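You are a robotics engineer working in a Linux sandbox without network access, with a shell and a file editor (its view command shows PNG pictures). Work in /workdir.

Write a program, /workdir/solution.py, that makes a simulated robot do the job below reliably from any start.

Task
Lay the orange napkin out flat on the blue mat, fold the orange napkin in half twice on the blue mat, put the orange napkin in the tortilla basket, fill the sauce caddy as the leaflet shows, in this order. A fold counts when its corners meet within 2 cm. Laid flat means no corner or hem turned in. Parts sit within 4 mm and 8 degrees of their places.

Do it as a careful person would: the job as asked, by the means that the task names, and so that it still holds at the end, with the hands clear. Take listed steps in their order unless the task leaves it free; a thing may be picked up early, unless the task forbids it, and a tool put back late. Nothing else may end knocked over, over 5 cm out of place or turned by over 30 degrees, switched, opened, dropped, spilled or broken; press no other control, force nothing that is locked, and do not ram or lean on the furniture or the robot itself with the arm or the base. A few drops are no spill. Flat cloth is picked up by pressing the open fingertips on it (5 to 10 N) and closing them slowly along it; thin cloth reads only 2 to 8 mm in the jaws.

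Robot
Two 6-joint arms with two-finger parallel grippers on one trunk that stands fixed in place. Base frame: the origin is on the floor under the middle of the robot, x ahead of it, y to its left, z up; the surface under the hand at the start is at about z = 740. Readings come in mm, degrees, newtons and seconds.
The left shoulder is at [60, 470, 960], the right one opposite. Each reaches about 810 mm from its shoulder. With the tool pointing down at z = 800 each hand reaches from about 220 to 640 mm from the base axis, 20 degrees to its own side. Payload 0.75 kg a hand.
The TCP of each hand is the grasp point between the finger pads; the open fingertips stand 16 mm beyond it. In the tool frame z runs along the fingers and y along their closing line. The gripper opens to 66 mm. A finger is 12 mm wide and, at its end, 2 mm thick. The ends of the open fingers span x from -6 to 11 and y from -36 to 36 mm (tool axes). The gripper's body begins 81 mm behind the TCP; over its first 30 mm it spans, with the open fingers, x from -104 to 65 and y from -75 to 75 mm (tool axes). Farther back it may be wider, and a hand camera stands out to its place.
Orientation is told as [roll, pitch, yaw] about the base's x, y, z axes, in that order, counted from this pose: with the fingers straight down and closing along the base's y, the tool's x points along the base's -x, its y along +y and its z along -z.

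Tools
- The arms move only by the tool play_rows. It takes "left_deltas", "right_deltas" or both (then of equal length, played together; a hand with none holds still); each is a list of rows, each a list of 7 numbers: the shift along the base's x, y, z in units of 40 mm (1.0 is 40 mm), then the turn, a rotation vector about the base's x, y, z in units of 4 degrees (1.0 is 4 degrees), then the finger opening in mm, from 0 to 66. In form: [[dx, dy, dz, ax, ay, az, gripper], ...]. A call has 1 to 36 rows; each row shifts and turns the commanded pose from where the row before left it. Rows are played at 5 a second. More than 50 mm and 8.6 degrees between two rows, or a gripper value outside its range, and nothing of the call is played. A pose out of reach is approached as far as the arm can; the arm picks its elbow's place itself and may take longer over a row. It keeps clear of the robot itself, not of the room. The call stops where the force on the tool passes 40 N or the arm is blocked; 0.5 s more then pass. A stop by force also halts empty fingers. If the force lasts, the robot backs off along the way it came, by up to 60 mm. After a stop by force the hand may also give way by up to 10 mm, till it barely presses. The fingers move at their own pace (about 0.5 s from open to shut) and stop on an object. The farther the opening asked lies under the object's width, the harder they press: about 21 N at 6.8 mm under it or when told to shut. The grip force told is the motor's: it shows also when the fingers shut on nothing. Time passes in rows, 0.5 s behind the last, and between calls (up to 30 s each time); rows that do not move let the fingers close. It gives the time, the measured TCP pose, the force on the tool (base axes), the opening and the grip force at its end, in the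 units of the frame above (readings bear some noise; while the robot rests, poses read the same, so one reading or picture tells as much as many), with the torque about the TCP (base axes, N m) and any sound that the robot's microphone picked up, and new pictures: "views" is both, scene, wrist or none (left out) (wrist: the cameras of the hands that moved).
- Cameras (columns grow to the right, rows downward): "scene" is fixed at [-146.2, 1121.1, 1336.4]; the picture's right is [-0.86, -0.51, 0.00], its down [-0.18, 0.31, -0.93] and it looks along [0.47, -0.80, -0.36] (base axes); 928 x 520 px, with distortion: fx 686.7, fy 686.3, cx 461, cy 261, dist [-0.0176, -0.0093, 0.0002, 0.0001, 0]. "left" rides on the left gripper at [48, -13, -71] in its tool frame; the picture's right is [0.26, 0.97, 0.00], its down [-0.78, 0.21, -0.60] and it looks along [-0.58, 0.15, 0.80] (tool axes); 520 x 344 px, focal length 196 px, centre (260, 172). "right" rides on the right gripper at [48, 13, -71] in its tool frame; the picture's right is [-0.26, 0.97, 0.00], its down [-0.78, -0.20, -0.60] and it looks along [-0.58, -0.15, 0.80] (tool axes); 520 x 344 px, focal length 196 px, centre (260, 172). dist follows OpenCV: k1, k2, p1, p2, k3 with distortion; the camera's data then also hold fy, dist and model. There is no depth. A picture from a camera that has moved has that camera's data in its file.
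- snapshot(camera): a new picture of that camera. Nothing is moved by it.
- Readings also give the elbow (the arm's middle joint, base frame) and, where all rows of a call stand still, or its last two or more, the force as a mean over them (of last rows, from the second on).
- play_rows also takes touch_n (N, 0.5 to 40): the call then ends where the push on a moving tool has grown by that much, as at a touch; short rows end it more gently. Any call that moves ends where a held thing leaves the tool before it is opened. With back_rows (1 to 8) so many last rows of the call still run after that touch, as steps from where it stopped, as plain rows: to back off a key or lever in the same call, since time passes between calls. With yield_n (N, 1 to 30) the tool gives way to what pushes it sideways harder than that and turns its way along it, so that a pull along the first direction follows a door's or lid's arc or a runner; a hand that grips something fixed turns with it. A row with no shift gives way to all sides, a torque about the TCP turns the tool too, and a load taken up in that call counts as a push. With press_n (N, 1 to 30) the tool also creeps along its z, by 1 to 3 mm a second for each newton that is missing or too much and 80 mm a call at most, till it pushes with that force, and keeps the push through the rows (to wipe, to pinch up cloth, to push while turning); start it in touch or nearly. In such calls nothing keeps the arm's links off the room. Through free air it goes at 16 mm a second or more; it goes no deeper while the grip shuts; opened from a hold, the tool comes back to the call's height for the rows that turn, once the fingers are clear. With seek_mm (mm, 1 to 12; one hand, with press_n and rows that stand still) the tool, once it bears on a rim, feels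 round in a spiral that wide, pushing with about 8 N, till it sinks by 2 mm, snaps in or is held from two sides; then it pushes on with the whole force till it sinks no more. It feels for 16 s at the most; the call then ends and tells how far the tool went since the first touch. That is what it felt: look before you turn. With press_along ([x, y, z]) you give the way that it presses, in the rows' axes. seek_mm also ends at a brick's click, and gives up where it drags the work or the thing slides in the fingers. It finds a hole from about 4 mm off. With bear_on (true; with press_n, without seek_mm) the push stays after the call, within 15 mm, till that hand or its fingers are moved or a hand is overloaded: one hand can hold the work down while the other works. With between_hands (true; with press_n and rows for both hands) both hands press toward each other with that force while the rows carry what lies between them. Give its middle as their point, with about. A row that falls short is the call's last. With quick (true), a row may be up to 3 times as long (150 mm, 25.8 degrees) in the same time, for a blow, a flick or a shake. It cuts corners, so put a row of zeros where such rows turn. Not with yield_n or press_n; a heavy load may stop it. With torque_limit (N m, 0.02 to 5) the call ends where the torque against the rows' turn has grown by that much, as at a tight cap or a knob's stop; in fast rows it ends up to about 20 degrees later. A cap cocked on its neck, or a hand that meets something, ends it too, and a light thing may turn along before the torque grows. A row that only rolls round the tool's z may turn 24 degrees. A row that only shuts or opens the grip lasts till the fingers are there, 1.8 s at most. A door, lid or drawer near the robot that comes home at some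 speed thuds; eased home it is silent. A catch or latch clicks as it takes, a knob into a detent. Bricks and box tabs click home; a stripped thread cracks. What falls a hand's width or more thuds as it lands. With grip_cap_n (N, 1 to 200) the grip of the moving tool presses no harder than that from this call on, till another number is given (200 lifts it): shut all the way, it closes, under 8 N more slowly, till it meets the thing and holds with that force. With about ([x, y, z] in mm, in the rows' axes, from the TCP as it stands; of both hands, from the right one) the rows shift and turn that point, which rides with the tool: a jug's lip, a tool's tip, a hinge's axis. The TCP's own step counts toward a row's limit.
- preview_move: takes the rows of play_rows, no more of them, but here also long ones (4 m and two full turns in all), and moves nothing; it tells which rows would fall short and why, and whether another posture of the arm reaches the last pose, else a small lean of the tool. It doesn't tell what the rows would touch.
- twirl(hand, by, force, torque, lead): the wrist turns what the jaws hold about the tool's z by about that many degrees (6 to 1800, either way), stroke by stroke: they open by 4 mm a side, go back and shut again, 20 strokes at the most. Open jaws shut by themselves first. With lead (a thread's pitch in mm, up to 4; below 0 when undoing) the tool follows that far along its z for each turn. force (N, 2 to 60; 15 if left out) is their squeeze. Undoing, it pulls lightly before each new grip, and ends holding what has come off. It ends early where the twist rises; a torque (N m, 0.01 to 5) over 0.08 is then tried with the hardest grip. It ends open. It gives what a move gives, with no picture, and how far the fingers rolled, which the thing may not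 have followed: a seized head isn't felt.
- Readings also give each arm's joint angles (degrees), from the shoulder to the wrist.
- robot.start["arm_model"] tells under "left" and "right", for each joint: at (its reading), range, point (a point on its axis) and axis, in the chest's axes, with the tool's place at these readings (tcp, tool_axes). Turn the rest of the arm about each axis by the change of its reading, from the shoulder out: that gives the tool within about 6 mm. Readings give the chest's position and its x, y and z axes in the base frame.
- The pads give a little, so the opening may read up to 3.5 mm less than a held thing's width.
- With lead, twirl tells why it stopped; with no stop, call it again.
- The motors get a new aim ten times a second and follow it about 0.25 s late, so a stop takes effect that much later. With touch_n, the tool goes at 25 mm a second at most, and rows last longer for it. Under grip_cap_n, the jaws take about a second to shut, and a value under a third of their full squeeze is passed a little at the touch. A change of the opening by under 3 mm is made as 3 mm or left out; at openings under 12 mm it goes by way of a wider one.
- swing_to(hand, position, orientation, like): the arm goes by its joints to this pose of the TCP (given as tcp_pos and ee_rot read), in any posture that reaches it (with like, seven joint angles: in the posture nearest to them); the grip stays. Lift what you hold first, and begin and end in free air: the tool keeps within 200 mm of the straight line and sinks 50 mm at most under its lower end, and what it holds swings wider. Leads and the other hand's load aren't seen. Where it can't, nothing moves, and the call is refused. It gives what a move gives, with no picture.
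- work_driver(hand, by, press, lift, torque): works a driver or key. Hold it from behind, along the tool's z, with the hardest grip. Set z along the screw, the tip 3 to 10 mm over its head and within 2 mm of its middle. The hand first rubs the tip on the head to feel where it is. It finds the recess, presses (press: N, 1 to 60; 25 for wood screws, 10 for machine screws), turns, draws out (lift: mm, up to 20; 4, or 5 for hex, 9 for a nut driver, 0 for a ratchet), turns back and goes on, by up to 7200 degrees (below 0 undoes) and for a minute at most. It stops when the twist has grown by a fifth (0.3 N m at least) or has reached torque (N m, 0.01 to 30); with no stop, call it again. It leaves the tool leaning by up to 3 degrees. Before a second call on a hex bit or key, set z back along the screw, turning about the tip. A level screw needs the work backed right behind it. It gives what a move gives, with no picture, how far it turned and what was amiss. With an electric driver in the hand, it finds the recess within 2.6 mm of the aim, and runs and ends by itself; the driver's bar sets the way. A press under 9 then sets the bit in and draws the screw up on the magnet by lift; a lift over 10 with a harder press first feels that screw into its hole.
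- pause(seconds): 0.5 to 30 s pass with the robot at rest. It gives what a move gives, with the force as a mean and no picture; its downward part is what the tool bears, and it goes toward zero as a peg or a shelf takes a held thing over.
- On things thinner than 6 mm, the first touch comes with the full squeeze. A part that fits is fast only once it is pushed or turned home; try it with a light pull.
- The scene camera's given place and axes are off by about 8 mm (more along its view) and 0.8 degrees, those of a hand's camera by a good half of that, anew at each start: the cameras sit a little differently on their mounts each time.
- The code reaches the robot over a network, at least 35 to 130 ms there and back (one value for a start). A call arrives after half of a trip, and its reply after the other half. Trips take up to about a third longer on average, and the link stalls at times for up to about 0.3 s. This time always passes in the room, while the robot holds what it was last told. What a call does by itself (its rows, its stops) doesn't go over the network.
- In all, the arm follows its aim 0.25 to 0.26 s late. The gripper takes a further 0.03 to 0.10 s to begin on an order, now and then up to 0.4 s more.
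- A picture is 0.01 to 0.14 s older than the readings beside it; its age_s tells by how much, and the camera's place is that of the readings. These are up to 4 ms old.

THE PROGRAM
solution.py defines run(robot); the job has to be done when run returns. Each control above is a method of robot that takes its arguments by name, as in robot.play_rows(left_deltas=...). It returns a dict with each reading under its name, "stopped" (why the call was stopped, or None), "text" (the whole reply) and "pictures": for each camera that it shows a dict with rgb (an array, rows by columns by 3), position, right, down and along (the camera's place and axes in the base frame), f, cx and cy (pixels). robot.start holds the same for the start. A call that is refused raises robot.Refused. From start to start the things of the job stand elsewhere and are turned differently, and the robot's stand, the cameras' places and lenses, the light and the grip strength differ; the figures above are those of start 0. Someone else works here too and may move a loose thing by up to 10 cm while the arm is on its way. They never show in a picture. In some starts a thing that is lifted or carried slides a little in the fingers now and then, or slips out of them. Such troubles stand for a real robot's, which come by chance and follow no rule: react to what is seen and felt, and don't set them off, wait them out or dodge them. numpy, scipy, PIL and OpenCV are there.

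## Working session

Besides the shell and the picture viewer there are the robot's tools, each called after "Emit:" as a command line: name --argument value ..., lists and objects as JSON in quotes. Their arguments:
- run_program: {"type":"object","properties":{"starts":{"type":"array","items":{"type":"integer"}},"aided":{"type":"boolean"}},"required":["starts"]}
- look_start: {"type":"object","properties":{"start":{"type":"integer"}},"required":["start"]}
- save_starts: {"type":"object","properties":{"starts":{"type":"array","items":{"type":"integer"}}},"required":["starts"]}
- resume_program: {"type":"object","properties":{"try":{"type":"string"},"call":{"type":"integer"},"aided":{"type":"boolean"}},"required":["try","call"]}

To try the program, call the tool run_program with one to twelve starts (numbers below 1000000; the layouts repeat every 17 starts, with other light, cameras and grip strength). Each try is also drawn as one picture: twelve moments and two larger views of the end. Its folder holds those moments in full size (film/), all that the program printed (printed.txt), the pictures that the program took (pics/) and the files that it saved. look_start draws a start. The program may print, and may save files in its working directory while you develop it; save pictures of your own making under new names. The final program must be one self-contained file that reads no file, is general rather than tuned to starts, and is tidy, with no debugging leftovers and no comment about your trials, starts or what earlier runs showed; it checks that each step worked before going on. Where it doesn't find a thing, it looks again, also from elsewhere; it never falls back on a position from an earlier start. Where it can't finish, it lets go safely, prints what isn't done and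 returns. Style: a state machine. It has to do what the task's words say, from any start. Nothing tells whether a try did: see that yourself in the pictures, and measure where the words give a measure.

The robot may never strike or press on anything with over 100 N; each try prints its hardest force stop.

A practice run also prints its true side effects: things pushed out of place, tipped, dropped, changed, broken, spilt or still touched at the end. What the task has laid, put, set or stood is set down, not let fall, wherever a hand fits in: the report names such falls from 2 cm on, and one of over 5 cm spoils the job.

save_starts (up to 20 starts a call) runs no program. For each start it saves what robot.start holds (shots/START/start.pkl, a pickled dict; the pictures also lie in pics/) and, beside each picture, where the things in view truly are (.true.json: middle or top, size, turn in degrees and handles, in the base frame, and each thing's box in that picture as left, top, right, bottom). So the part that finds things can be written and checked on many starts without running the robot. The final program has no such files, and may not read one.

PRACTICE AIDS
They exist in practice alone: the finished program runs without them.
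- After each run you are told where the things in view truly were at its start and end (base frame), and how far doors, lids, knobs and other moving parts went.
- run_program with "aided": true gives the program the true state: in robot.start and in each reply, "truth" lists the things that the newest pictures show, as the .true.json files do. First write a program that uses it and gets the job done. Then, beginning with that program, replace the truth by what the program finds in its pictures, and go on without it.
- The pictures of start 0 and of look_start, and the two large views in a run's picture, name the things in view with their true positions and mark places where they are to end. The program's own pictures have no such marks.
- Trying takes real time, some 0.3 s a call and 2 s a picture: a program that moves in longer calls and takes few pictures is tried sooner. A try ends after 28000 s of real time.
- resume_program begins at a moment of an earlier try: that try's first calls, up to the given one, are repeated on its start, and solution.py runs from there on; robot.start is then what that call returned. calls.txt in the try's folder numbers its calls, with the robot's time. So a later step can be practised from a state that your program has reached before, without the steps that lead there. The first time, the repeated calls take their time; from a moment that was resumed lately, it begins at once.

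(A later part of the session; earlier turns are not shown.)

```bash
cd /workdir; sed -n '/^class Arm/,$p' src/a_core.py; cat dev/g12.py | head -40; cat src/z_dev.py
```

```text
class Arm:
    """Kinematics of one arm, and the errors that lie between its readings and the truth."""

    JOINTS = [0, 1, 3, 4, 5, 6]
    # Spread of: six joint offsets, base shift, camera turn and camera shift on the hand.
    SPREAD = np.array([1.3, 0.6, 0.6, 3, 2, 3] + [5.0] * 3 + [0.45] * 3 + [4.5] * 3)
    # How far friction holds each joint back, and how far it sags under the wrist and the tool.
    PLAY = np.array([0.28, -0.12, 0.4, 0.07, 0.07, 0.29])
    SAG = np.array([[0, 0.49, 1.14, 0, 0, 0], [0, 1.0, -0.28, 1.95, 1.39, 0]])

    def __init__(self, side, start):
        model = start["arm_model"][side]
        chest = np.array(start["chest position"])
        self.side = side
        self.sign = 1 if side == "left" else -1
        self.zero = np.array(model["at"])[self.JOINTS]
        self.limits = np.array(model["range"])[self.JOINTS]
        self.joint_axes = [unit(a) for a in np.array(model["axis"])[self.JOINTS]]
        self.joint_points = np.array(model["point"])[self.JOINTS] + chest
        self.shoulder = self.joint_points[1]
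        u, _, v = np.linalg.svd(np.array(model["tool_axes"]).T)
        self.zero_pose = u @ v, np.array(model["tcp"]) + chest
        self.roll_sign = np.sign(self.joint_axes[5] @ self.zero_pose[0][:, 2])
        self.errors = np.zeros(15)
        self.grip = OPEN
        self.note(start)
        self.ways = np.zeros(6)                 # the way that each joint last turned
        self.lead = self.needed_lead(self.joints)    # from the tool to its command

    def note(self, reply):
        roll, pitch, yaw = reply[self.side + "_ee_rot"]
        self.read_axes = tool(yaw, -pitch, roll)
        self.read_tcp = np.array(reply[self.side + "_tcp_pos"])
        self.joints = np.array(reply[self.side + "_joint angles"])[self.JOINTS]
        self.width = reply[self.side + "_gripper_width"]
        self.force = np.array(reply[self.side + "_force"])

    def forward(self, joints):
        """Tool axes, TCP and Jacobian."""
        rot, shift, axes, points = np.eye(3), np.zeros(3), [], []
        for axis, point, angle in zip(self.joint_axes, self.joint_points, joints - self.zero):
            axes.append(rot @ axis)
            points.append(rot @ point + shift)
            step = turn(axes[-1] * angle)
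            rot, shift = step @ rot, step @ (shift - points[-1]) + points[-1]
        tcp = rot @ self.zero_pose[1] + shift
        jacobian = np.vstack([np.transpose(axes), np.radians(np.cross(axes, tcp - points).T)])
        return rot @ self.zero_pose[0], tcp, jacobian

    def solve(self, axes, tcp, joints):
        """Joint angles for a pose, going on from the given ones."""
        for _ in range(25):
            now_axes, now_tcp, jacobian = self.forward(joints)
            miss = np.r_[turn_of(axes @ now_axes.T), tcp - now_tcp]
            if norm(miss) < 0.05:
                break
            joints = joints + self.joint_step(jacobian, miss)
            joints[2] = max(joints[2], 12)
        return joints

    @staticmethod
    def joint_step(jacobian, motion):
        step = np.linalg.solve(jacobian.T @ jacobian + 0.003 * np.eye(6), jacobian.T @ motion)
        return step * min(1.0, 20 / (np.abs(step).max() + 1e-9))

    def needed_lead(self, joints):
        """The turn and shift by which the command must lead the tool against sag and friction."""
        axes, _, jacobian = self.forward(joints)
        hand = np.radians(np.cross(jacobian[:3].T, HAND_LENGTH * axes[:, 2])[:, 2])
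        levers = np.array([jacobian[5] - hand, jacobian[5]]) / 10
        play = self.PLAY + [0, abs(levers[0, 1]), 0, 0, 0, 0]
        return jacobian @ ((self.SAG * levers).sum(0) + self.ways * play)

    def leading(self, rows, press):
        """The rows to command so that the soft arm follows the given ones."""
        joints, led = self.joints, []
        strain = (self.lead - self.needed_lead(joints)) * bool(press)
        for row in rows:
            motion = np.r_[4 * np.array(row[3:6]), 40 * np.array(row[:3])]
            step = self.joint_step(self.forward(joints)[2], motion)
            joints = joints + step
            joints[2] = max(joints[2], 12)
            self.ways = np.clip(self.ways + 14 * step * (np.abs(step) > 0.02), -1, 1)
            self.lead[:3] = turn(motion[:3]) @ self.lead[:3]
            extra = self.needed_lead(joints) + strain - self.lead
            for share in (1, 0.5, 0.25, 0):
                whole = motion + share * extra
                if norm(whole[:3]) < 8.55 and norm(whole[3:]) < 49.8:
                    break
            self.lead = self.lead + share * extra
            led.append([*whole[3:] / 40, *whole[:3] / 4, row[6]])
        return np.array(led)

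    def follow(self, reply, rows, press):
        """Take in the reply to these rows; a press leaves the command behind and below the tool."""
        axes, tcp = self.read_axes, self.read_tcp
        self.note(reply)
        self.grip = float(rows[-1][6])
        if "now the measured one" in reply["text"]:
            self.lead = np.zeros(6)
        elif press:
            asked = np.sum(rows, 0)
            self.lead[:3] += 4 * asked[3:6] - turn_of(self.read_axes @ axes.T)
            self.lead[3:5] += 40 * asked[:2] - (self.read_tcp - tcp)[:2]
            reach = norm((self.read_tcp - self.shoulder)[:2]) / 1000
            self.lead[5] = self.needed_lead(self.joints)[5] - 4.5 * reach ** 2 * (press + 1.5)
        else:
            self.lead = self.needed_lead(self.joints)

    def correction(self, joints, errors):
        """The rigid motion that takes the hand as it is read to the hand as it is."""
        read_axes, read_tcp, _ = self.forward(joints)
        axes, tcp, _ = self.forward(joints + errors[:6])
        rot = axes @ read_axes.T
        return rot, tcp + errors[6:9] - rot @ read_tcp

    def pose(self):
        """True tool axes and the true place of the fingertips."""
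        rot, shift = self.correction(self.joints, self.errors)
        axes = rot @ self.read_axes
        return axes, rot @ self.read_tcp + shift + axes @ TIP

    def reading_for(self, axes, tip, joints):
        """The axes, TCP and joint angles that are read when the fingertips truly stand so."""
        offsets = self.errors[:6]
        joints = self.solve(axes, tip - axes @ TIP - self.errors[6:9], joints + offsets) - offsets
        if abs(wrap(joints[3])) > 130:
            joints[3:] = joints[3] + 180, -joints[4], joints[5] + 180
        joints[3], joints[5] = wrap(joints[3]), np.clip(wrap(joints[5]), -166, 166)
        return self.forward(joints)[:2] + (joints,)

    def overreach(self, axes, tip):
        """By about how much the wrist lies too far or too low for the arm; at most 0 if in reach."""
        span = tip - axes @ TIP - HAND_LENGTH * axes[:, 2] - self.shoulder
        length = norm(span)
        rise = np.arcsin(span[2] / length) + np.arccos(min(length / (2 * LINK_LENGTH), 1))
        return max(length - WRIST_REACH, 3 * (LEAST_RISE - np.degrees(rise)))

    def outward(self, point):
        return bearing(np.asarray(point)[:2] - self.shoulder[:2])

    def leaned(self, tip, axes, least=0.0):
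        """These tool axes, leaning away from the shoulder as far as it takes to reach the point."""
        sideways = at(-across(along(self.outward(tip))), 0)
        best = np.inf, axes
        for lean in np.arange(least, 70, 1.5):
            leaning = turn(lean * sideways) @ axes
            beyond = self.overreach(leaning, tip)
            if beyond <= 0:
                return leaning
            best = min(best, (beyond + lean / 20, leaning), key=lambda entry: entry[0])
        return best[1]

    def balls(self, axes, tip, opening=OPEN):
        """Centres and radii of balls that cover the hand and the forearm."""
        hand = np.vstack([BODY, FINGER + [0, opening / 2, 0, 0],
                          FINGER * [1, -1, 1, 1] - [0, opening / 2, 0, 0]])
        tcp = tip - axes @ TIP
        wrist = tcp - HAND_LENGTH * axes[:, 2]
        span = wrist - self.shoulder
        rise = np.sqrt(max(LINK_LENGTH ** 2 - span @ span / 4, 0))
        elbow = wrist - span / 2 + rise * unit(np.cross(np.cross(span, UP), span))
        forearm = np.linspace(wrist, elbow, 8)
        return np.vstack([tcp + hand[:, :3] @ axes.T, forearm]), np.r_[hand[:, 3], [40.0] * 8]

    def raw(self, picture):
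        """A picture of this hand's camera together with the arm's readings."""
        return dict(picture, joints=self.joints, tool=self.read_axes, tcp=self.read_tcp,
                    width=self.width)

    def mounted(self, raw, errors):
        """The view in the tool frame."""
        axes = raw["tool"].T @ np.column_stack([raw["right"], raw["down"], raw["along"]])
        position = raw["tool"].T @ (raw["position"] - raw["tcp"])
        return View(raw, turn(errors[9:12]) @ axes, position + errors[12:15])

    def view(self, raw, errors=None):
        """The view in the base frame."""
        errors = self.errors if errors is None else errors
        local = self.mounted(raw, errors)
        rot, shift = self.correction(raw["joints"], errors)
        position = rot @ (raw["tcp"] + raw["tool"] @ local.position) + shift
        view = View(raw, rot @ raw["tool"] @ local.axes, position)
        view.fingers = local.project(self.fingers(raw["width"]))
        return view

    def fingers(self, opening=OPEN):
        inward = np.array([[[0, 1, 0]], [[0, -1, 0]]]) * (OPEN - opening) / 2
        return (FINGERS + inward) * [1, self.sign, 1]
# second fold: a ridge is raised in the bare lower layer first
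TABLE=eval(open('/workdir/dev/table.py').read())
f=lambda x:str(np.round(x).astype(int).tolist()).replace(' ','')
def slide(F,halved,want):
    hands,(away,rightward),corners=F.hands,halved.axes,halved.corners
    hems={side:halved.edge_near(corners[:2].mean(0)+aside*rightward,away) for side,aside in zip(HANDS,(-92,92))}
    grabs={s:Grab(h+48*away,away,0,strict=20) for s,h in hems.items()}; goals=hands.poise(grabs,hands.plan(grabs))
    meas=lambda:np.array([hands.close_up(s,MAT_Z+2.5).bare_strip(hems[s],away,F.margins['near']) for s in HANDS])
    s0=meas(); sh=want-s0
    hands.touch({s:hems[s]+(96 if x>0 else 42)*away for s,x in zip(HANDS,sh)})
    hands.nudge(goals,{s:x*away-F.rig.arms[s].sign*rightward for s,x in zip(HANDS,sh)})
    return s0,meas()
def fold2(job,halved,want=14,back=1,inset=9.5,op=38,to=22,op2=26,in2=10,rise=1.5,rin=8,rop=38,lean=27,run=220,taut=-1.5,psi=-33,end=(460,8)):
    rig,hands,F=job.rig,job.hands,job.folder; away,rightward=halved.axes; b=bearing(away)
    c0=REC.corners(); o=np.lexsort((c0[:,2],c0[:,1]>c0[:,1].mean()))[[3,2,0,1]]; out=[]
    off=lambda:f((lambda c:c[o[[0,3]],:2]-c[o[[1,2]],:2])(REC.corners()))
    out+=['A',*map(f,slide(F,halved,want)),off()]
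    hem=halved.edge_near(halved.corners[:2].mean(0),away); stripe=F.middle_stripe('left','right')*rightward; crease=halved.edge_near(hem+HALF*away,-away)
    tilt=min(range(0,20,2),key=lambda t:max(rig.arms['right'].overreach(tool(b,t),at(crease-rin*away,MAT_Z)),0))
    st={'left':(0,b,tool(b,lean+tilt)),'right':(0,b,tool(b,tilt))}
    g=LineGrab(hem,away,inset,op,stripe); G={'left':g}
    hands.hover(G,st); g.aim(hands.close_up('left',MAT_Z+3)); hands.land(G,st); c1=REC.corners()
    rig.play({'left':stirred([[0]*6+[w] for w in [op]*4+list(np.linspace(op,to,5)[1:])+[to]*2])},press_n=PRESS,press_along=DOWN)
    t1=rig.tip('left'); rig.picture('left'); out+=['w',rig.arms['left'].width]
    rig.move({'left':pose(t1+25*UP,pace=9)},rest=1,views='wrist'); out+=['tent',f((REC.corners()-c1)[o,:2])]
    if back is not None: out+=['B',*map(f,slide(F,halved,back)),off()]
    g=Grab(t1[:2]+(in2-inset)*away,away,op2); G={'left':g,'right':LineGrab(crease,-away,rin,rop,stripe)}
    hands.hover(G,st); G['right'].aim(hands.close_up('right',MAT_Z+4)); rig.picture('left'); c1=REC.corners()
    aim=at(g.point,t1[2]+rise); rig.move({'left':pose(aim,pace=6)}); rig.settle({'left':(aim,st['left'][2])},within=1.5); rig.picture('left')
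    rig.move({'left':[pose(grip=w) for w in (20,14,8,0,0,0,0)]}); rig.picture('left'); out+=['W',rig.arms['left'].width,f(rig.tip('left')-aim),f((REC.corners()-c1)[o,:2])]
    hands.pinch({'right':G['right']},st); hands.headings['left']=b; out+=[rig.arms['right'].width,f((REC.corners()-c1)[o,:2])]
    rig.move({s:pose(at(t,MAT_Z+34),pace=10) for s,t in hands.tips().items()},rest=1,views='wrist')
    tips=hands.tips(); onward,spine=along(90+psi),np.array(end); ln=across(onward); half=norm(tips['left']-tips['right'])/2+taut
    swing=turn([0,0,wrap(psi-b)]); path=(run,168,22),(run,149,12),(run-80,120,16),(0.3*run,62,22),(12,18,14)
    ways={s:[pose(at(t,MAT_Z+168),pace=22)]+[pose(at(spine-back_*onward+rig.arms[s].sign*half*ln,MAT_Z+h),swing@st[s][2],pace=p) for back_,h,p in path] for s,t in tips.items()}
    rig.move({s:w[:3] for s,w in ways.items()},views='scene'); out+=['hang',f(REC.corners()[o]-rig.tip('left')),rig.arms['left'].width]
    rig.move({s:w[3:] for s,w in ways.items()},views='scene'); hands.slip_off(onward)
    sh=job.on_mat(); c4=REC.corners(); D=norm(c4[:,None]-c4)
    line=' '.join(map(str,[str(TABLE[REC.run]).replace(' ','').replace("'",''),*out,'end(Lt,Lb,Rb,Rt)',f(c4[o]-at(c4[o[1]],742)),'max%.0f'%D.max(),f(sh.sides())]))
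    if job.basket is not None and F.put_away(sh,job.basket):


# ======== development harness ========
import pickle, os, time, sys, re, traceback, io, zlib, glob
class Rec:
    def __init__(s, robot):
        globals()['REC']=s; s._r=robot; s.start=robot.start; s.Refused=robot.Refused; s.truth={}; s.n=0; s.f=open('log.pkl','wb'); s.txt=open('dev.txt','w',buffering=1); s.t=0
        s.num=int(re.search(r'start(\d+)',os.getcwd()).group(1)); s.keep('start',{},robot.start)
    def keep(s,name,k,r):
        for t in r.get('truth',[]) or []: s.truth[t['name']+('T' if 'top' in t else '')]=t
        q=dict(r); q['pictures']={c:dict(p,rgb=cv2.imencode('.jpg',p['rgb'][...,::-1],[cv2.IMWRITE_JPEG_QUALITY,98,cv2.IMWRITE_JPEG_SAMPLING_FACTOR,cv2.IMWRITE_JPEG_SAMPLING_FACTOR_444])[1].tobytes()) for c,p in (r.get('pictures') or {}).items()}
        s.put(name,k,q)
    def put(s,name,k,q): pickle.dump((s.n,name,k,q),s.f); s.f.flush()
    def say(s,*a): print(*a,file=s.txt)
    def mark(s,name,/,**k): s.put('mark',dict(k,name=name),{}); s.say('==',name,' '.join('%s=%s'%(a,str(np.round(b,1).tolist() if isinstance(b,(np.ndarray,float)) else b).replace(' ','')) for a,b in k.items() if not a.startswith('_')),s.state() if name in('look','inbasket','heap','over') else '')
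    def state(s):
        n=s.truth.get('orange napkin')
        if not n: return ''
        c=np.array(n['own_corners']); D=norm(c[:,None,:2]-c[None,:,:2])
        return 'C%s P%s D%.0f o%s'%(str(c.astype(int).tolist()).replace(' ',''),str(np.sort(D[np.triu_indices(4,1)]).round().astype(int).tolist()).replace(' ',''),norm(c[:,None]-c).max(),n['lies_open'])
    def corners(s): return np.array(s.truth['orange napkin']['own_corners'])
    def __getattr__(s,name):
        def f(**k):
            t=time.time(); r=getattr(s._r,name)(**k); s.n+=1; s.keep(name,k,r); s.t=r.get('t') or s.t
            n=[x for x in r.get('truth',[]) or [] if 'napkin' in x['name']]
            s.say(s.n,name[:5],'w%.0f'%(time.time()-t),'t',r.get('t'),{a:b for a,b in k.items() if 'deltas' not in a and a!='views'} or '',r.get('stopped') or '',*re.findall(r'(\w+) hand out of reach.*?\((.*?;.*?)\)',r.get('text','')),
                  *['%s %s %s F%s w%s'%(h[0],np.round(r[h+'_tcp_pos']).astype(int),np.round(r[h+'_ee_rot']).astype(int),np.round(r[h+'_force']).astype(int),r[h+'_gripper_width']) for h in HANDS if h+'_deltas' in k and h+'_tcp_pos' in r],
                  'C %s %s'%(str(np.array(n[0]['own_corners'],int).tolist()).replace(' ',''),n[0]['lies_open']) if n else '', r.get('sound') or '')
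            return r
        return f
def note(name,**k): REC.mark(name,**k)
class _P(pickle.Pickler):
    def persistent_id(s,o):
        if o is globals().get('REC'): return 'robot'
        if isinstance(o,type) and o.__name__ in ('Job','Rig','Arm','Room','Hands','Spreader','Folder','Filler','Sheet','View','Grab','EdgeGrab','LineGrab'): return 'cls:'+o.__name__
class _U(pickle.Unpickler):
    def persistent_load(s,p): return globals().get('REC') if p=='robot' else globals()[p[4:]]
def thaw(b): return _U(io.BytesIO(zlib.decompress(b))).load()
def redirect(job,name): return name
def enter(job,state):
    globals()['JOB']=job
    name=redirect(job,state.__name__); job.st=name
    keep=job.rig.reply; job.rig.reply={k:v for k,v in keep.items() if k!='pictures'}
    nap=job.napkin
    if name not in('fold_once','fold_twice','put_away'): job.napkin=None
    b=io.BytesIO(); _P(b).dump(job); job.napkin=nap
    note('state',to=name,n=REC.n,t=REC.t,_job=zlib.compress(b.getvalue(),1))
    return getattr(job,name)
_move=Rig.move
def _watched(rig,ways,*a,**k):
    job=globals().get('JOB')
    if not job or not job.hands: return _move(rig,ways,*a,**k)
    room=job.hands.room; W=in_step(ways); P={s:x.pose() for s,x in rig.arms.items()}; gr=999; ga=rig.closest(ways)
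    but=job.filler.waiting[0] if job.st=='fill' and job.filler.waiting else None
    for n in range(max(map(len,W.values()))):
        Q=dict(P)
        for s,w in W.items(): Q[s]=(P[s][0] if w[n][1] is None else w[n][1],P[s][1] if w[n][0] is None else np.array(w[n][0],float)); Q[s]=(rig.arms[s].leaned(Q[s][1],Q[s][0]),Q[s][1])
        for u in np.linspace(0,1,7)[1:]:
            for s in W: gr=min(gr,room.gap(rig.arms[s].balls(turn(turn_of(Q[s][0]@P[s][0].T)*u)@P[s][0],P[s][1]+(Q[s][1]-P[s][1])*u,40),but))
        P=Q
    if ga<15 or gr<3: REC.say('   !! gap arms %.0f room %.0f'%(ga,gr))
    r=_move(rig,ways,*a,**k)
    e={s[0]:np.round(rig.tip(s)-P[s][1],1).tolist() for s in W if norm(rig.tip(s)-P[s][1])>5}
    if e: REC.say('   miss',e)
    return r
Rig.move=_watched
def resume(robot,src,call):
    "the job of an earlier try as it was at that call"
    L=[]; f=open(glob.glob(f'/workdir/runs/{src}')[0]+'/log.pkl','rb')
    while True:
        try: L.append(pickle.load(f))
        except Exception: break
    k=[k for n,name,k,r in L if name=='mark' and k['name']=='state' and n==call][-1]
    st=dict(L[0][3]); st.update({a:v for a,v in robot.start.items() if a!='arm_model'}); robot.start=st
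    robot=Rec(robot); job=thaw(k['_job'])
    robot.mark('cal',mat=job.hands.room.mat,_arms={h:a.errors for h,a in job.rig.arms.items()})
    robot.run=int(re.search(r'/(\d+)_start',os.getcwd()).group(1))
    return job,getattr(job,k['to'])
def dev_drop(f):
    if f.held.name not in OPT.get('drop',[]): return False
    OPT['drop'].remove(f.held.name); rig=f.rig; p=f.held.foot(); d=OPT.get('dropdir',0)
    f.bring([(p+14*UP,10),(at(p,885),30)],f.held.heading)
    c=plane((330,-560),(480,-280),0)[::10,::10,:2].reshape(-1,2); P=f.room.posts_but(f.held.name); q=c[(norm(c[:,None]-P[:,:2])-P[:,2]).min(1).argmax()]
    ax=turn(50*at(along(d),0))@tool(f.arm.outward(q),0)
    rig.move({'right':[pose(at(q,930),tool(f.arm.outward(q),0),pace=30),pose(at(q,880),ax,pace=20),pose(),pose(grip=66),pose()]})
    f.let_go(58); note('dropped'); return True
OPT=dict(); RNG=np.random.default_rng(0)
def pinched(rig,grabs,empty,attempt,w0,t0):
    for s in empty:
        g=grabs[s]; R=t0[s][0]; y=R[:,1]*np.sign(R[:2,1]@g.inward)
        REC.mark('pinch',s=s[0],k='SE'[1-g.still] if isinstance(g,EdgeGrab) else 'N',n=attempt,op=round(g.opening),roll=round(norm(g.roll)),F=PRESS,w=(OPT['first'][s][0],w0[s],rig.arms[s].width),rl=float(np.degrees(np.arcsin(y[2]))),
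                 par=[float(x) for x in (getattr(g,'depth',0),norm(g.roll),0,0,np.degrees(np.arcsin(-R[2,0])).round())],_st=JOB.st,_first=OPT['first'][s],_pose=t0[s],_point=g.point,_inward=g.inward,_ok=rig.arms[s].width>0.4)
```

```bash
cd /workdir; for s in 94 95 97 100 103 104; do echo -n "$s: "; grep -B1 'look st=spread' runs/057_start$s/dev.txt | grep -v '^==' | grep -o '^[0-9]*' | tr '\n' ' '; echo; done
```

```text
94: 33 51 65 80 98 113 123 133 148 158 168 185 195 205 220 230 240 257 
95: 33 47 63 79 95 111 122 138 154 168 183 200 210 227 
97: 33 46 62 76 90 101 117 133 140 147 164 181 196 218 235 
100: 33 48 64 82 99 115 131 148 165 181 198 208 218 235 252 
103: 33 48 64 80 96 112 129 139 149 164 174 184 200 210 220 235 250 260 
104: 33 48 64 80 95 105 115 130 140 150 165 175 185 202 212 222 238 248 258 273 
```

```bash
cd /workdir; python3 dev/tops.py 057 104#105,150,212,258 94#133,205 103#184 100#218 res=0.85 half=165
```

```text
(no output)
```

View /workdir/tmp/a.png

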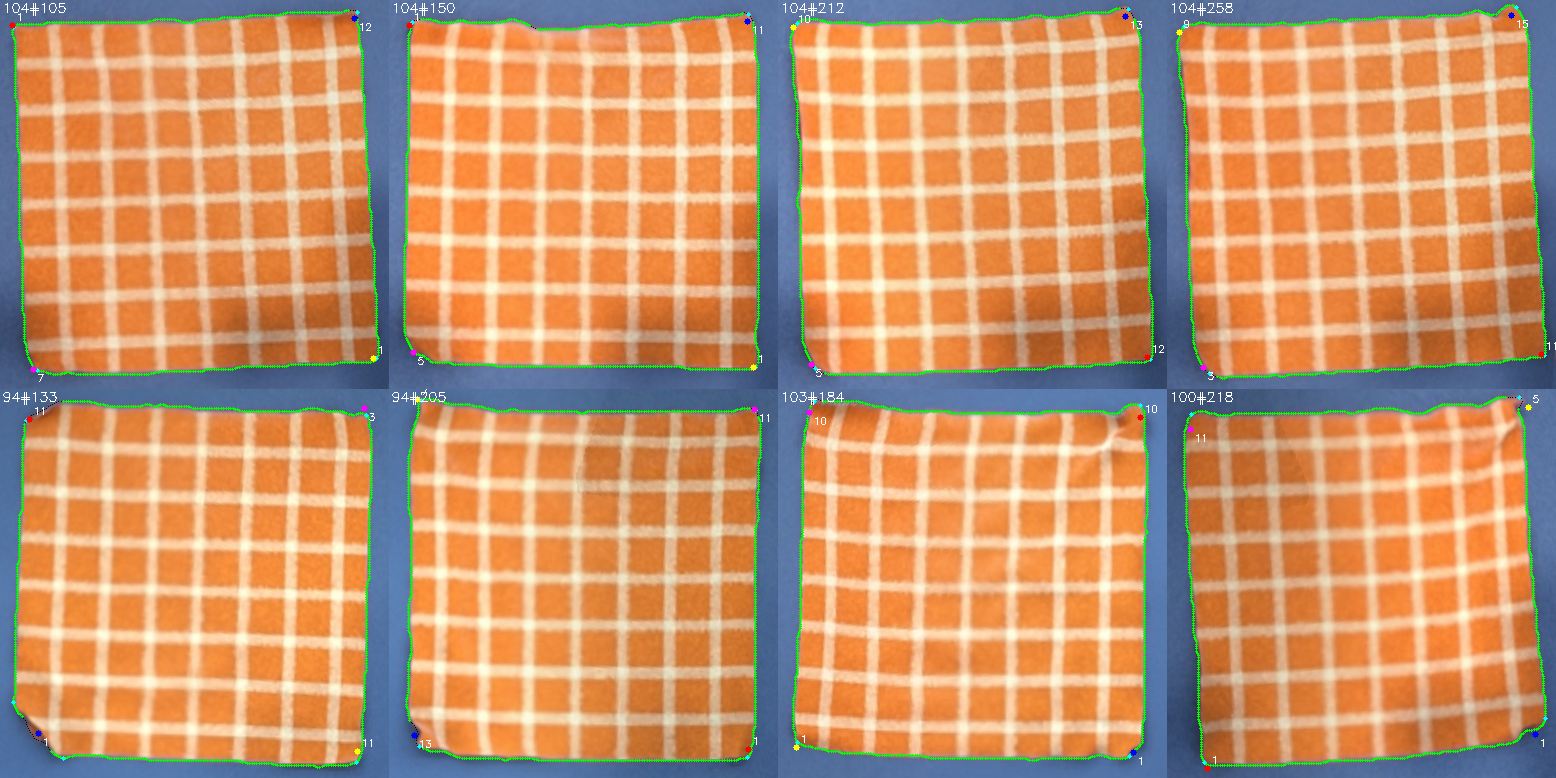

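```bash
cd /workdir; python3 dev/ev.py 057 93 96 98 99 101 102 fold | cut -c1-1300; grep -n -B6 -A3 'force\|blocked' runs/057_start97/dev.txt | cut -c1-220 | head -40
```

```text
--- 93 
  fold_once#100 Ll0,0 Lr3,-2 Lr0,1 NN [125:51 h4,6] 
  fold_twice#125 strips[1,2,4,4] N[14,1][13,-1] strips[13,12,4,4] op38 Ll-0,-0 ridge21.8[2.6,-1.2] strips[12,12,2,4] N[-11,-1][-12,-3] strips[2,2,3,4] took3.8[-0.7,-1.0,1.6] Lr1,2 rN+ bare100.0,w3.8 [182:25 q19] 
  put_away#182 lS+ [197:27 b24]
--- 96 
  fold_once#153 Ll-2,-2 Lr1,1 NN [171:50 h4,7] 
  fold_twice#171 strips[2,2,4,2] N[13,3][13,1] strips[16,14,2,5] op38 Ll-2,-2 ridge23.8[2.1,0.7] strips[15,13,2,4] N[-14,-0][-12,-2] strips[2,3,3,2] took3.0[0.6,1.1,0.3] Lr-0,5 Lr-1,-2 rN+ bare100.0,w3.0 [235:25 q11] 
  put_away#235 lS+ [250:24 b4]
--- 98 
  fold_once#181 Ll1,-0 Lr-1,-1 NN [199:50 h5,8] 
  fold_twice#199 strips[1,2,4,3] N[14,1][12,-1] strips[12,8,3,3] N[3,1][6,-1] strips[16,15,4,2] op34 Ll-0,2 ridge18.6[-0.4,-1.0] strips[15,15,4,2] N[-14,3][-14,1] strips[2,2,1,4] took1.9[-0.1,-3.2,-0.3] Lr2,2 rN+ bare83.3,w1.9 [261:32 q110]
--- 99 
  fold_once#79 Ll2,0 Lr1,-1 NN [95:49 h6,6] 
  fold_twice#95 strips[2,2,2,2] N[13,0][13,-2] strips[14,13,3,2] op38 Ll-1,1 ridge21.2[0.7,0.4] strips[14,13,3,1] N[-13,3][-12,1] strips[3,2,2,4] took0.0[-0.4,1.8,0.7] [144:49 h6,12] 
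  fold_twice#144 strips[3,2,2,6] N[12,-3][12,-5] strips[14,10,2,0] N[2,2][5,-0] strips[15,14,1,0] op38 Ll-1,2 ridge21.2[-2.0,-1.0] strips[15,14,2,0] N[-14,3][-12,1] strips[3,2,2,2] took2.4[0.7,0.5,0.6] Lr5,2 Lr-3,-0 Lr2,-0 rN+ bare100.0,w2.4 [219:25 q9] 
  put_away#219 lS+ [232:26 b26]
--- 101 
  fold_once#134 Ll1,2 Lr-0,1 NN [151:50 h2,5] 
  fold_twice#151 strips[1,0,0,4] N[14,-3][15,-5] strips[12,11,2,3] N[3,0][4,-2] strips[16,14,4,2] op34 Ll0,0 ridge17.1[1.9,-1.1] strips[14,15,3,2] N[-13,1][-14,-1] strips[1,1,2,3] took2.4[0.8,0.7,0.1] Lr3,3 Lr-0,-0 rN+ bare100.0,w2.4 [222:26 q17] 
  put_away#222 lS+ [237:24 b9]
--- 102 
  fold_once#98 Ll1,1 Lr-2,-0 NN [114:50 h1,11] 
  fold_twice#114 strips[2,3,2,8] N[13,-4][12,-6] strips[12,16,3,7] op34 Ll0,0 ridge20.2[1.5,-1.2] strips[11,16,2,6] N[-10,-2][-15,-4] strips[2,2,4,2] took2.3[-1.5,-0.2,-0.0] Lr5,2 Lr-2,1 rN+ bare100.0,w2.3 [178:25 q10] 
  put_away#178 lS+ [191:24 b23]
91-   miss {'r': [0.4, 1.9, 5.2]}
92-== pinch s=l k=N n=0 op=46 roll=0 F=7.0 w=(2.3,2.3,2.3) rl=1.3 par=[0.0,0.0,0.0,0.0,7.0] 
93-== pinch s=r k=N n=0 op=46 roll=0 F=7.0 w=(1.9,1.9,1.9) rl=-0.2 par=[0.0,0.0,0.0,0.0,0.0] 
94-67 play_ w9 t 124.8   l [375 -34 876] [-4  0 -1] F[ 1 -2 -4] w2.3 r [ 562 -170  873] [  1  -3 -43] F[ 1  0 -3] w1.9 C [[387,-56,853],[574,-183,868],[344,-52,864],[503,81,772]] 0.26 
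95-68 play_ w16 t 127.3   l [ 325   74 1127] [ -2  -4 -60] F[ 0  1 -3] w2.3 r [ 330 -147 1125] [  0  -2 -65] F[ 0  0 -2] w1.9 C [[323,45,1104],[335,-163,1121],[301,84,1115],[356,97,905]] 0.16 
96-69 play_ w4 t 128.1   l [ 326   77 1128] [ -2  -4 -60] F[ 4 -8  3] w2.3 r [ 329 -148 1125] [  0  -2 -65] F[3 6 3] w1.9 C [[324,48,1104],[333,-165,1121],[302,86,1115],[358,98,906]] 0.16 
97:70 play_ w8 t 129.8 {'touch_n': 4} stopped in row 5 (right hand): the force on the tool changed by as much as was asked; the commanded pose now lies on the row's line, as far along as the tool got l [ 319   89 1128] [
98-== taut span=237.1 
99-71 play_ w9 t 132.1 {'quick': True}  l [ 321   86 1117] [ -2  -4 -61] F[-4  4 -4] w2.3 r [ 327 -157 1117] [  0  -2 -64] F[-1 -3 -2] w1.9 C [[318,57,1095],[332,-173,1113],[298,93,1098],[326,112,893]] 0.15 
100-72 play_ w30 t 137.9   l [549  84 779] [  2 -10 -59] F[-6  3  2] w2.3 r [ 549 -158  776] [  0  -3 -82] F[-8 -4  1] w2.1 C [[548,57,762],[549,-175,771],[529,93,758],[371,125,749]] 0.31 
--
117-== pinch s=r k=N n=0 op=46 roll=0 F=7.0 w=(2.1,2.1,2.3) rl=1.2 par=[0.0,0.0,0.0,0.0,38.0] 
118-81 play_ w8 t 163.7   l [580  64 875] [-11 -33 -20] F[ 7 -6 -1] w6.9 r [402  99 870] [-22 -28  98] F[ 4  6 -2] w2.3 C [[548,58,863],[556,-144,751],[521,75,882],[403,121,865]] 0.26 
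119-   miss {'l': [0.6, -3.1, 4.4]}
120-   !! gap arms -8 room 134
121-82 play_ w17 t 166.7   l [ 326   58 1122] [-7  5 57] F[-3  7 -5] w6.9 r [ 325 -119 1124] [  2   2 166] F[-1  0 -2] w2.1 C [[306,24,1124],[355,-31,885],[350,-25,1081],[308,-121,1107]] 0.13 
122-83 play_ w6 t 167.5   l [ 325   59 1123] [-7  5 57] F[ 4 -6  4] w6.9 r [ 326 -123 1124] [  2   2 166] F[4 7 4] w2.1 C [[305,25,1126],[356,-27,888],[359,-21,1086],[307,-125,1107]] 0.14 
123:84 play_ w6 t 168.6 {'touch_n': 4} stopped in row 3 (left hand): the force on the tool changed by as much as was asked; the commanded pose now lies on the row's line, as far along as the tool got l [ 325   63 1124] [
124-== taut span=175.8 
125-85 play_ w13 t 171.1 {'quick': True}  l [ 327   60 1114] [-6  5 58] F[-4  6 -4] w6.9 r [ 327 -124 1115] [  2   2 166] F[-2 -4 -3] w2.1 C [[307,26,1116],[357,-23,876],[364,-17,1076],[309,-125,1098]] 0.13 
126-86 play_ w36 t 177.1   l [544  58 774] [-12   8  74] F[-1  2  1] w6.9 r [ 544 -119  776] [ -2   4 151] F[-7 -4  2] w2.1 C [[533,24,780],[353,-19,746],[541,-25,748],[529,-114,758]] 0.26 
--
156-107 play_ w12 t 229.0   l [570  74 774] [ -1 -21 -18] F[ 5 -5 -3] w1.5 r [407 -71 772] [-2  2 90] F[ 1  0 -2] w2.5 C [[406,-64,771],[575,62,766],[381,-10,754],[373,-8,743]] 0.25 
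157-== pinch s=l k=N n=0 op=46 roll=0 F=7.0 w=(1.5,1.5,1.5) rl=-0.3 par=[0.0,0.0,0.0,0.0,24.0] 
158-== pinch s=r k=N n=0 op=46 roll=0 F=7.0 w=(6.1,2.5,2.5) rl=0.6 par=[0.0,0.0,0.0,0.0,0.0] 
159-108 play_ w14 t 230.5   l [570  72 878] [ -8 -17 -18] F[-1  0 -2] w1.5 r [407 -71 873] [-1  2 88] F[ 0  1 -2] w2.5 C [[405,-64,871],[575,61,869],[432,-6,757],[372,-8,743]] 0.2 
160-109 play_ w16 t 232.9   l [ 327   74 1124] [-4  2 32] F[ 0  2 -4] w1.5 r [ 329 -137 1123] [  1   2 139] F[ 0  1 -2] w2.5 C [[322,-133,1121],[329,65,1109],[253,62,925],[303,-182,938]] 0.18 
161-110 play_ w5 t 233.7   l [ 326   75 1123] [-4  2 31] F[ 5 -7  4] w1.5 r [ 327 -139 1124] [  1   2 139] F[4 6 2] w2.5 C [[321,-135,1122],[328,67,1109],[245,43,927],[306,-183,940]] 0.18 
162:111 play_ w14 t 235.7 {'touch_n': 4} stopped in row 6 (right hand): the force on the tool changed by as much as was asked; the commanded pose now lies on the row's line, as far along as the tool got l [ 321   96 1123
163-== taut span=242.5 
164-112 play_ w11 t 237.7 {'quick': True}  l [ 324   94 1113] [-3  2 31] F[-3  3 -3] w1.5 r [ 324 -156 1117] [  1   2 141] F[-2 -2 -3] w2.5 C [[317,-151,1114],[326,86,1098],[286,25,861],[320,-204,934]] 0.16 
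165-113 play_ w37 t 243.6   l [548  88 778] [-8 -1 32] F[-8  7  1] w1.5 r [ 548 -156  776] [  1   2 141] F[-7 -4  2] w2.5 C [[543,-151,773],[552,83,766],[293,32,745],[376,-197,744]] 0.64 
--
253-== look st=spread area=85.9 sides=[292.6,261.8,284.1,265.7] blunt=[6.2,16.4,3.7,4.0] hem=[1.0,1.0,1.0,0.9,0.3,0.4,1.0,1.0] C[[300,123,744],[316,-153,761],[544,-177,745],[543,104,750]] P[229,244,276,281,343,387] D387 
254-== two a=[555.8,109.2] b=[318.7,115.2] hem=244.0 psi=91.5 edge=True way=1 
255-165 play_ w6 t 342.9   l [546 114 772] [ -2 -15   1] F[0 1 1] w45.8 r [312 110 774] [ -6 -31  21] F[-2 -7  1] w45.8 C [[300,123,744],[316,-153,761],[544,-177,745],[543,104,750]] 0.87 
256-   miss {'l': [-3.5, -3.4, -1.9]}
257-166 play_ w3 t 343.9   l [552 121 762] [ -3 -15   2] F[-6  4  2] w45.8 r [311 112 763] [ -5 -31  21] F[-1 -2  2] w45.8 C [[300,123,744],[316,-153,761],[544,-177,745],[549,106,749]] 0.87 
258-   miss {'l': [3.1, 4.0, 0.5]}
259:167 play_ w19 t 347.6 {'press_n': 7.0, 'press_along': [0, 0, -1]} stopped in row 15 (left hand): the force on the tool passed its limit at 40 N (the readings are from after the stop); the commanded pose is now the me
```

```bash
cd /workdir; sed -n '/^133 /,/^148 /p' runs/057_start97/dev.txt | cut -c1-230; cat src/d_room.py
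```

```text
133 snaps w1 t None {'camera': 'right'}  C [[247,56,751],[454,75,753],[531,-115,743],[264,-157,749]] 0.67 
== look st=spread area=66.1 sides=[245.6,259.4,195.8,269.9] blunt=[6.1,2.5,3.3,15.4] hem=[0.9,1.0,1.0,0.6,0.2,0.8,0.0,1.0] C[[247,56,751],[454,75,753],[531,-115,743],[264,-157,749]] P[205,208,214,270,300,332] D332 o0.67
== two a=[232.4,70.2] b=[279.7,-139.6] hem=226.0 psi=-11.8 edge=True way=1 
134 play_ w3 t 288.6   ('left', "row 9: the arm would meet the robot's body; short by 20.0 mm and 0.0 degrees") l [229  78 824] [  1 -16 -77] F[ 0 -1  2] w45.6 r [ 270 -147  801] [ -2 -16 104] F[0 0 2] w46.0 C [[247,56,751],[454,7
135 play_ w1 t 289.5   ('left', "row 2: the arm would meet the robot's body; short by 13.0 mm and 0.0 degrees") l [234  77 806] [  1 -17 -76] F[2 0 5] w45.1 r [ 270 -145  782] [ -2 -16 105] F[ 0 -1  2] w46.0 C [[247,56,751],[454,7
136 play_ w1 t 290.3   ('left', "row 1: the arm would meet the robot's body; short by 18.0 mm and 0.0 degrees") l [234  77 806] [  1 -17 -76] F[2 0 5] w45.1 r [ 271 -146  777] [ -2 -16 105] F[0 0 1] w46.0 C [[247,56,751],[454,75,7
137 play_ w1 t 291.1   ('left', "row 1: the arm would meet the robot's body; short by 16.0 mm and 0.0 degrees") l [234  77 806] [  1 -17 -76] F[ 2 -1  6] w45.1 r [ 270 -146  775] [ -2 -16 105] F[-1 -1  1] w46.0 C [[247,56,751],[45
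   miss {'l': [3.8, -2.5, 31.9]}
   miss {'l': [3.8, -2.5, 31.9]}
   miss {'l': [3.8, -2.5, 31.9]}
   miss {'l': [3.8, -2.5, 31.9]}
== untaken  
== state to=spread n=137 t=291.1 
138 play_ w3 t 293.9   l [ 350  113 1047] [ -4  -4 -99] F[-4  3 -3] w65.5 r [ 354 -198 1047] [ 0 -2 99] F[-3 -3 -2] w65.9 C [[247,56,751],[454,75,753],[531,-115,743],[264,-157,749]] 0.67 
   miss {'l': [-0.0, 3.2, -5.1]}
139 snaps w1 t None {'camera': 'left'}  C [[247,56,751],[454,75,753],[531,-115,743],[264,-157,749]] 0.67 
140 snaps w1 t None {'camera': 'right'}  C [[247,56,751],[454,75,753],[531,-115,743],[264,-157,749]] 0.67 
== look st=spread area=66.2 sides=[245.2,260.4,195.6,269.9] blunt=[7.4,2.8,3.4,15.2] hem=[1.0,1.0,1.0,0.6,0.2,1.0,0.1,1.0] C[[247,56,751],[454,75,753],[531,-115,743],[264,-157,749]] P[205,208,214,270,300,332] D332 o0.67
== two a=[233.6,67.6] b=[279.7,-140.2] hem=238.0 psi=-12.1 edge=True way=1 
141 play_ w3 t 296.7   ('left', "row 9: the arm would meet the robot's body; short by 21.0 mm and 0.0 degrees") l [230  76 822] [  1 -16 -77] F[ 0 -2  2] w45.6 r [ 272 -146  800] [ -2 -16 105] F[0 1 2] w46.0 C [[247,56,751],[454,7
142 play_ w1 t 297.7   ('left', "row 2: the arm would meet the robot's body; short by 9.0 mm and 0.0 degrees") l [236  76 803] [  1 -17 -76] F[0 0 5] w45.1 r [ 271 -146  782] [ -2 -16 105] F[0 1 2] w46.0 C [[247,56,751],[454,75,75
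143 play_ w1 t 298.5   ('left', "row 1: the arm would meet the robot's body; short by 16.0 mm and 0.0 degrees") l [236  76 802] [  1 -17 -76] F[2 0 5] w45.1 r [ 270 -147  778] [ -2 -16 105] F[-1  0  1] w46.0 C [[247,56,751],[454,7
144 play_ w1 t 299.2   ('left', "row 1: the arm would meet the robot's body; short by 14.0 mm and 0.0 degrees") l [236  76 802] [  1 -17 -76] F[ 2 -1  4] w45.1 r [ 271 -146  775] [ -2 -16 105] F[-3 -2  2] w46.0 C [[247,56,751],[45
   miss {'l': [4.5, -1.3, 28.4]}
   miss {'l': [4.5, -1.3, 28.4]}
   miss {'l': [4.5, -1.3, 28.4]}
   miss {'l': [4.5, -1.3, 28.4]}
== untaken  
== state to=spread n=144 t=299.2 
145 play_ w3 t 302.1   l [ 349  112 1048] [  -3   -4 -100] F[-5  4 -3] w65.5 r [ 355 -197 1049] [ -1  -2 100] F[-3 -3 -2] w65.9 C [[247,56,751],[454,75,753],[531,-115,743],[264,-157,749]] 0.67 
146 snaps w2 t None {'camera': 'left'}  C [[247,56,751],[454,75,753],[531,-115,743],[264,-157,749]] 0.67 
147 snaps w1 t None {'camera': 'right'}  C [[247,56,751],[454,75,753],[531,-115,743],[264,-157,749]] 0.67 
== look st=spread area=66.1 sides=[245.5,259.7,196.0,269.9] blunt=[7.4,2.9,3.3,15.4] hem=[1.0,1.0,1.0,0.6,0.2,1.0,0.0,1.0] C[[247,56,751],[454,75,753],[531,-115,743],[264,-157,749]] P[205,208,214,270,300,332] D332 o0.67
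== two a=[277.0,-139.5] b=[524.2,-105.7] hem=196.0 psi=-98.7 edge=True way=1 
148 play_ w7 t 307.1   l [ 275 -125  771] [  3 -26 -31] F[-1  6  2] w45.6 r [ 516 -106  774] [  0 -18   9] F[0 0 3] w46.0 C [[247,56,751],[454,75,753],[531,-115,743],[264,-157,749]] 0.67 


# ---------------------------------------------------------------- keeping clear

LEAFLET_WIDTH, LEAFLET_TOP, LEAFLET_SLOPE = 440.0, 1010.0, 0.33
TRUNK = np.array([85.0, 960.0])    # its front and its top


class Room:
    """What stands round the mat, and hand poses that keep clear of it."""

    def __init__(self, arms, mat):
        self.arms, self.mat = arms, mat
        self.leaflet = mat[:2] + [MAT_HALF[0] + 5, -LEAFLET_WIDTH / 2], along(90)
        self.leaflet_seen = False
        self.posts = {}    # for each thing, rows of x, y, radius and top that cover it

    def to_leaflet(self, points, height):
        """About how far these points are from the leaflet; below 0 behind it."""
        end, direction = self.leaflet
        beside, before = np.moveaxis((points - end) @ np.c_[direction, across(direction)], -1, 0)
        return functools.reduce(np.maximum, [0.95 * (before + LEAFLET_SLOPE * (height - TABLE_Z)),
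                                             height - LEAFLET_TOP, -beside - 20, beside - LEAFLET_WIDTH])

    def posts_but(self, name):
        return np.vstack([rows for other, rows in self.posts.items() if other != name] + [np.zeros((1, 4))])

    def gap(self, balls, but=None):
        """The least distance from these balls to the things on the table, the leaflet and the trunk."""
        (centres, radii), posts = balls, self.posts_but(but)
        beside = np.maximum(norm(centres[:, None, :2] - posts[:, :2]) - posts[:, 2], 0)
        above = np.maximum(centres[:, 2:] - posts[:, 3], 0)
        trunk = (centres[:, [0, 2]] - TRUNK).max(1)
        return (np.min([self.to_leaflet(centres[:, :2], centres[:, 2]), np.hypot(beside, above).min(1), trunk], 0)
                - radii).min()

    def blank_out(self, views, names):
        """Mark the leaflet and the named things as not seen in these views."""
        (end, direction), circle = self.leaflet, along(np.arange(0, 360, 30)).T
        lean = at(-LEAFLET_SLOPE * across(direction), 1) * (LEAFLET_TOP - TABLE_Z)
        solids = [[at(end + (first + width) * direction + 8 * across(direction), TABLE_Z) + rise * lean
                   for width in (0, 40) for rise in (0, 1)] for first in np.arange(-35, LEAFLET_WIDTH, 40)]
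        solids += [[at(post[:2] + (post[2] + 5) * way, z) for way in circle for z in (TABLE_Z, post[3] + 5)]
                   for name in names for post in np.array(self.posts.get(name, []))]
        for view, solid in itertools.product(views, solids):
            if ((solid - view.position) @ view.axes[:, 2]).min() > 30:
                cv2.fillConvexPoly(view.free, cv2.convexHull(np.int32(view.project(solid))), 0)

    def highest(self, start, end, but=None):
        """The top of the tallest thing near the line between two places."""
        posts = self.posts_but(but)
        near = norm(np.linspace(start, end, 30)[:, None] - posts[:, :2]).min(0) < posts[:, 2] + 70
        return posts[near, 3].max(initial=TABLE_Z)

    def grip_cost(self, side, point, heading, tilt, opening, name):
        """How awkward it is to have the fingers so on both sides of that point of a thing."""
        arm, axes = self.arms[side], tool(heading, tilt)
        tip, twist = point + 12 * axes[:, 2], wrap(heading - arm.outward(point))
        if max(arm.overreach(axes, tip), arm.overreach(axes, tip + 45 * UP)) > -4 or abs(twist) > 153:
            return np.inf
        balls = arm.balls(axes, tip, opening)
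        gap, (wrist, *_, elbow) = self.gap(balls, but=name), balls[0][-8:]
        bend = np.degrees(np.arccos(unit(wrist - elbow) @ axes[:, 2]))
        cost = (max(20 - gap, 0) / 5) ** 2 + (twist / 80) ** 2
        cost += (max(210 - norm((wrist - arm.shoulder)[:2]), 0) / 15) ** 2
        return cost + (max(35 - bend, 0) / 10) ** 2 + (max(bend - 105, 0) / 5) ** 2 if gap > -3 else np.inf

    def astride(self, side, point, tilt, opening, name):
        """The best (cost, heading) for tilted fingers on both sides of an upright thing."""
        return min((self.grip_cost(side, point, heading, tilt, opening, name), heading)
                   for heading in self.arms[side].outward(point) + np.arange(-152, 153, 8.0))

    def stances(self, side, grab):
        """Poses for a Grab, best first: (cost, heading, axes, balls)."""
        arm, tip, heading, found = self.arms[side], at(grab.point, MAT_Z), grab.heading, []
        outward, cant = arm.outward(tip), turn(grab.roll)
        for own in heading + 180 * np.round((outward - heading) / 180) + np.arange(-100, 101, 10.0):
            for tilt in np.arange(-24, 43, 6.0) if abs(own - outward) <= 100 else ():
                axes = cant @ tool(own, tilt)
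                if arm.overreach(axes, tip) <= 0:
                    balls = arm.balls(axes, tip, grab.opening)
                    gap = self.gap(balls)
                    if gap > 8:
                        cost = (wrap(own - heading, 180) / grab.strict) ** 2 + ((tilt - grab.tilt) / 30) ** 2
                        cost += ((own - outward) / 150) ** 2 + (max(25 - gap, 0) / 12) ** 2
                        found.append((cost, own, axes, balls))
        return sorted(found, key=lambda stance: stance[0])

    def together(self, choices):
        """The cheapest stances of one or two hands that leave room between them, or None."""
        if len(choices) == 1:
            return next(({side: found[0]} for side, found in choices.items() if found), None)
        pairs = sorted(itertools.product(choices["left"][:60], choices["right"][:60]),
                       key=lambda pair: pair[0][0] + pair[1][0])
        return next((dict(zip(HANDS, pair)) for pair in pairs[:1500]
                     if apart(pair[0][3], pair[1][3]) > 25), None)

    def carrying(self, tips, headings):
        """Tool axes for shut hands at these points, near the given headings and well clear."""
        best = -np.inf, None
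        for share, lean in itertools.product((1, 0.6, 0.3, 0), (0, 12, 24, 36, -12)):
            axes, balls = {}, []
            for side, tip in tips.items():
                arm = self.arms[side]
                outward = arm.outward(tip)
                heading = outward + share * np.clip(wrap(headings[side] - outward), -115, 115)
                axes[side] = arm.leaned(tip, tool(heading), lean)
                balls.append(arm.balls(axes[side], tip, 30))
            gap = min([self.gap(b) for b in balls] + [apart(*balls) - 15] * (len(balls) - 1)
                      if len(balls) > 1 else [self.gap(balls[0])])
            if gap > 12:
                return axes
            best = max(best, (gap, axes), key=lambda entry: entry[0])
        return best[1]
```

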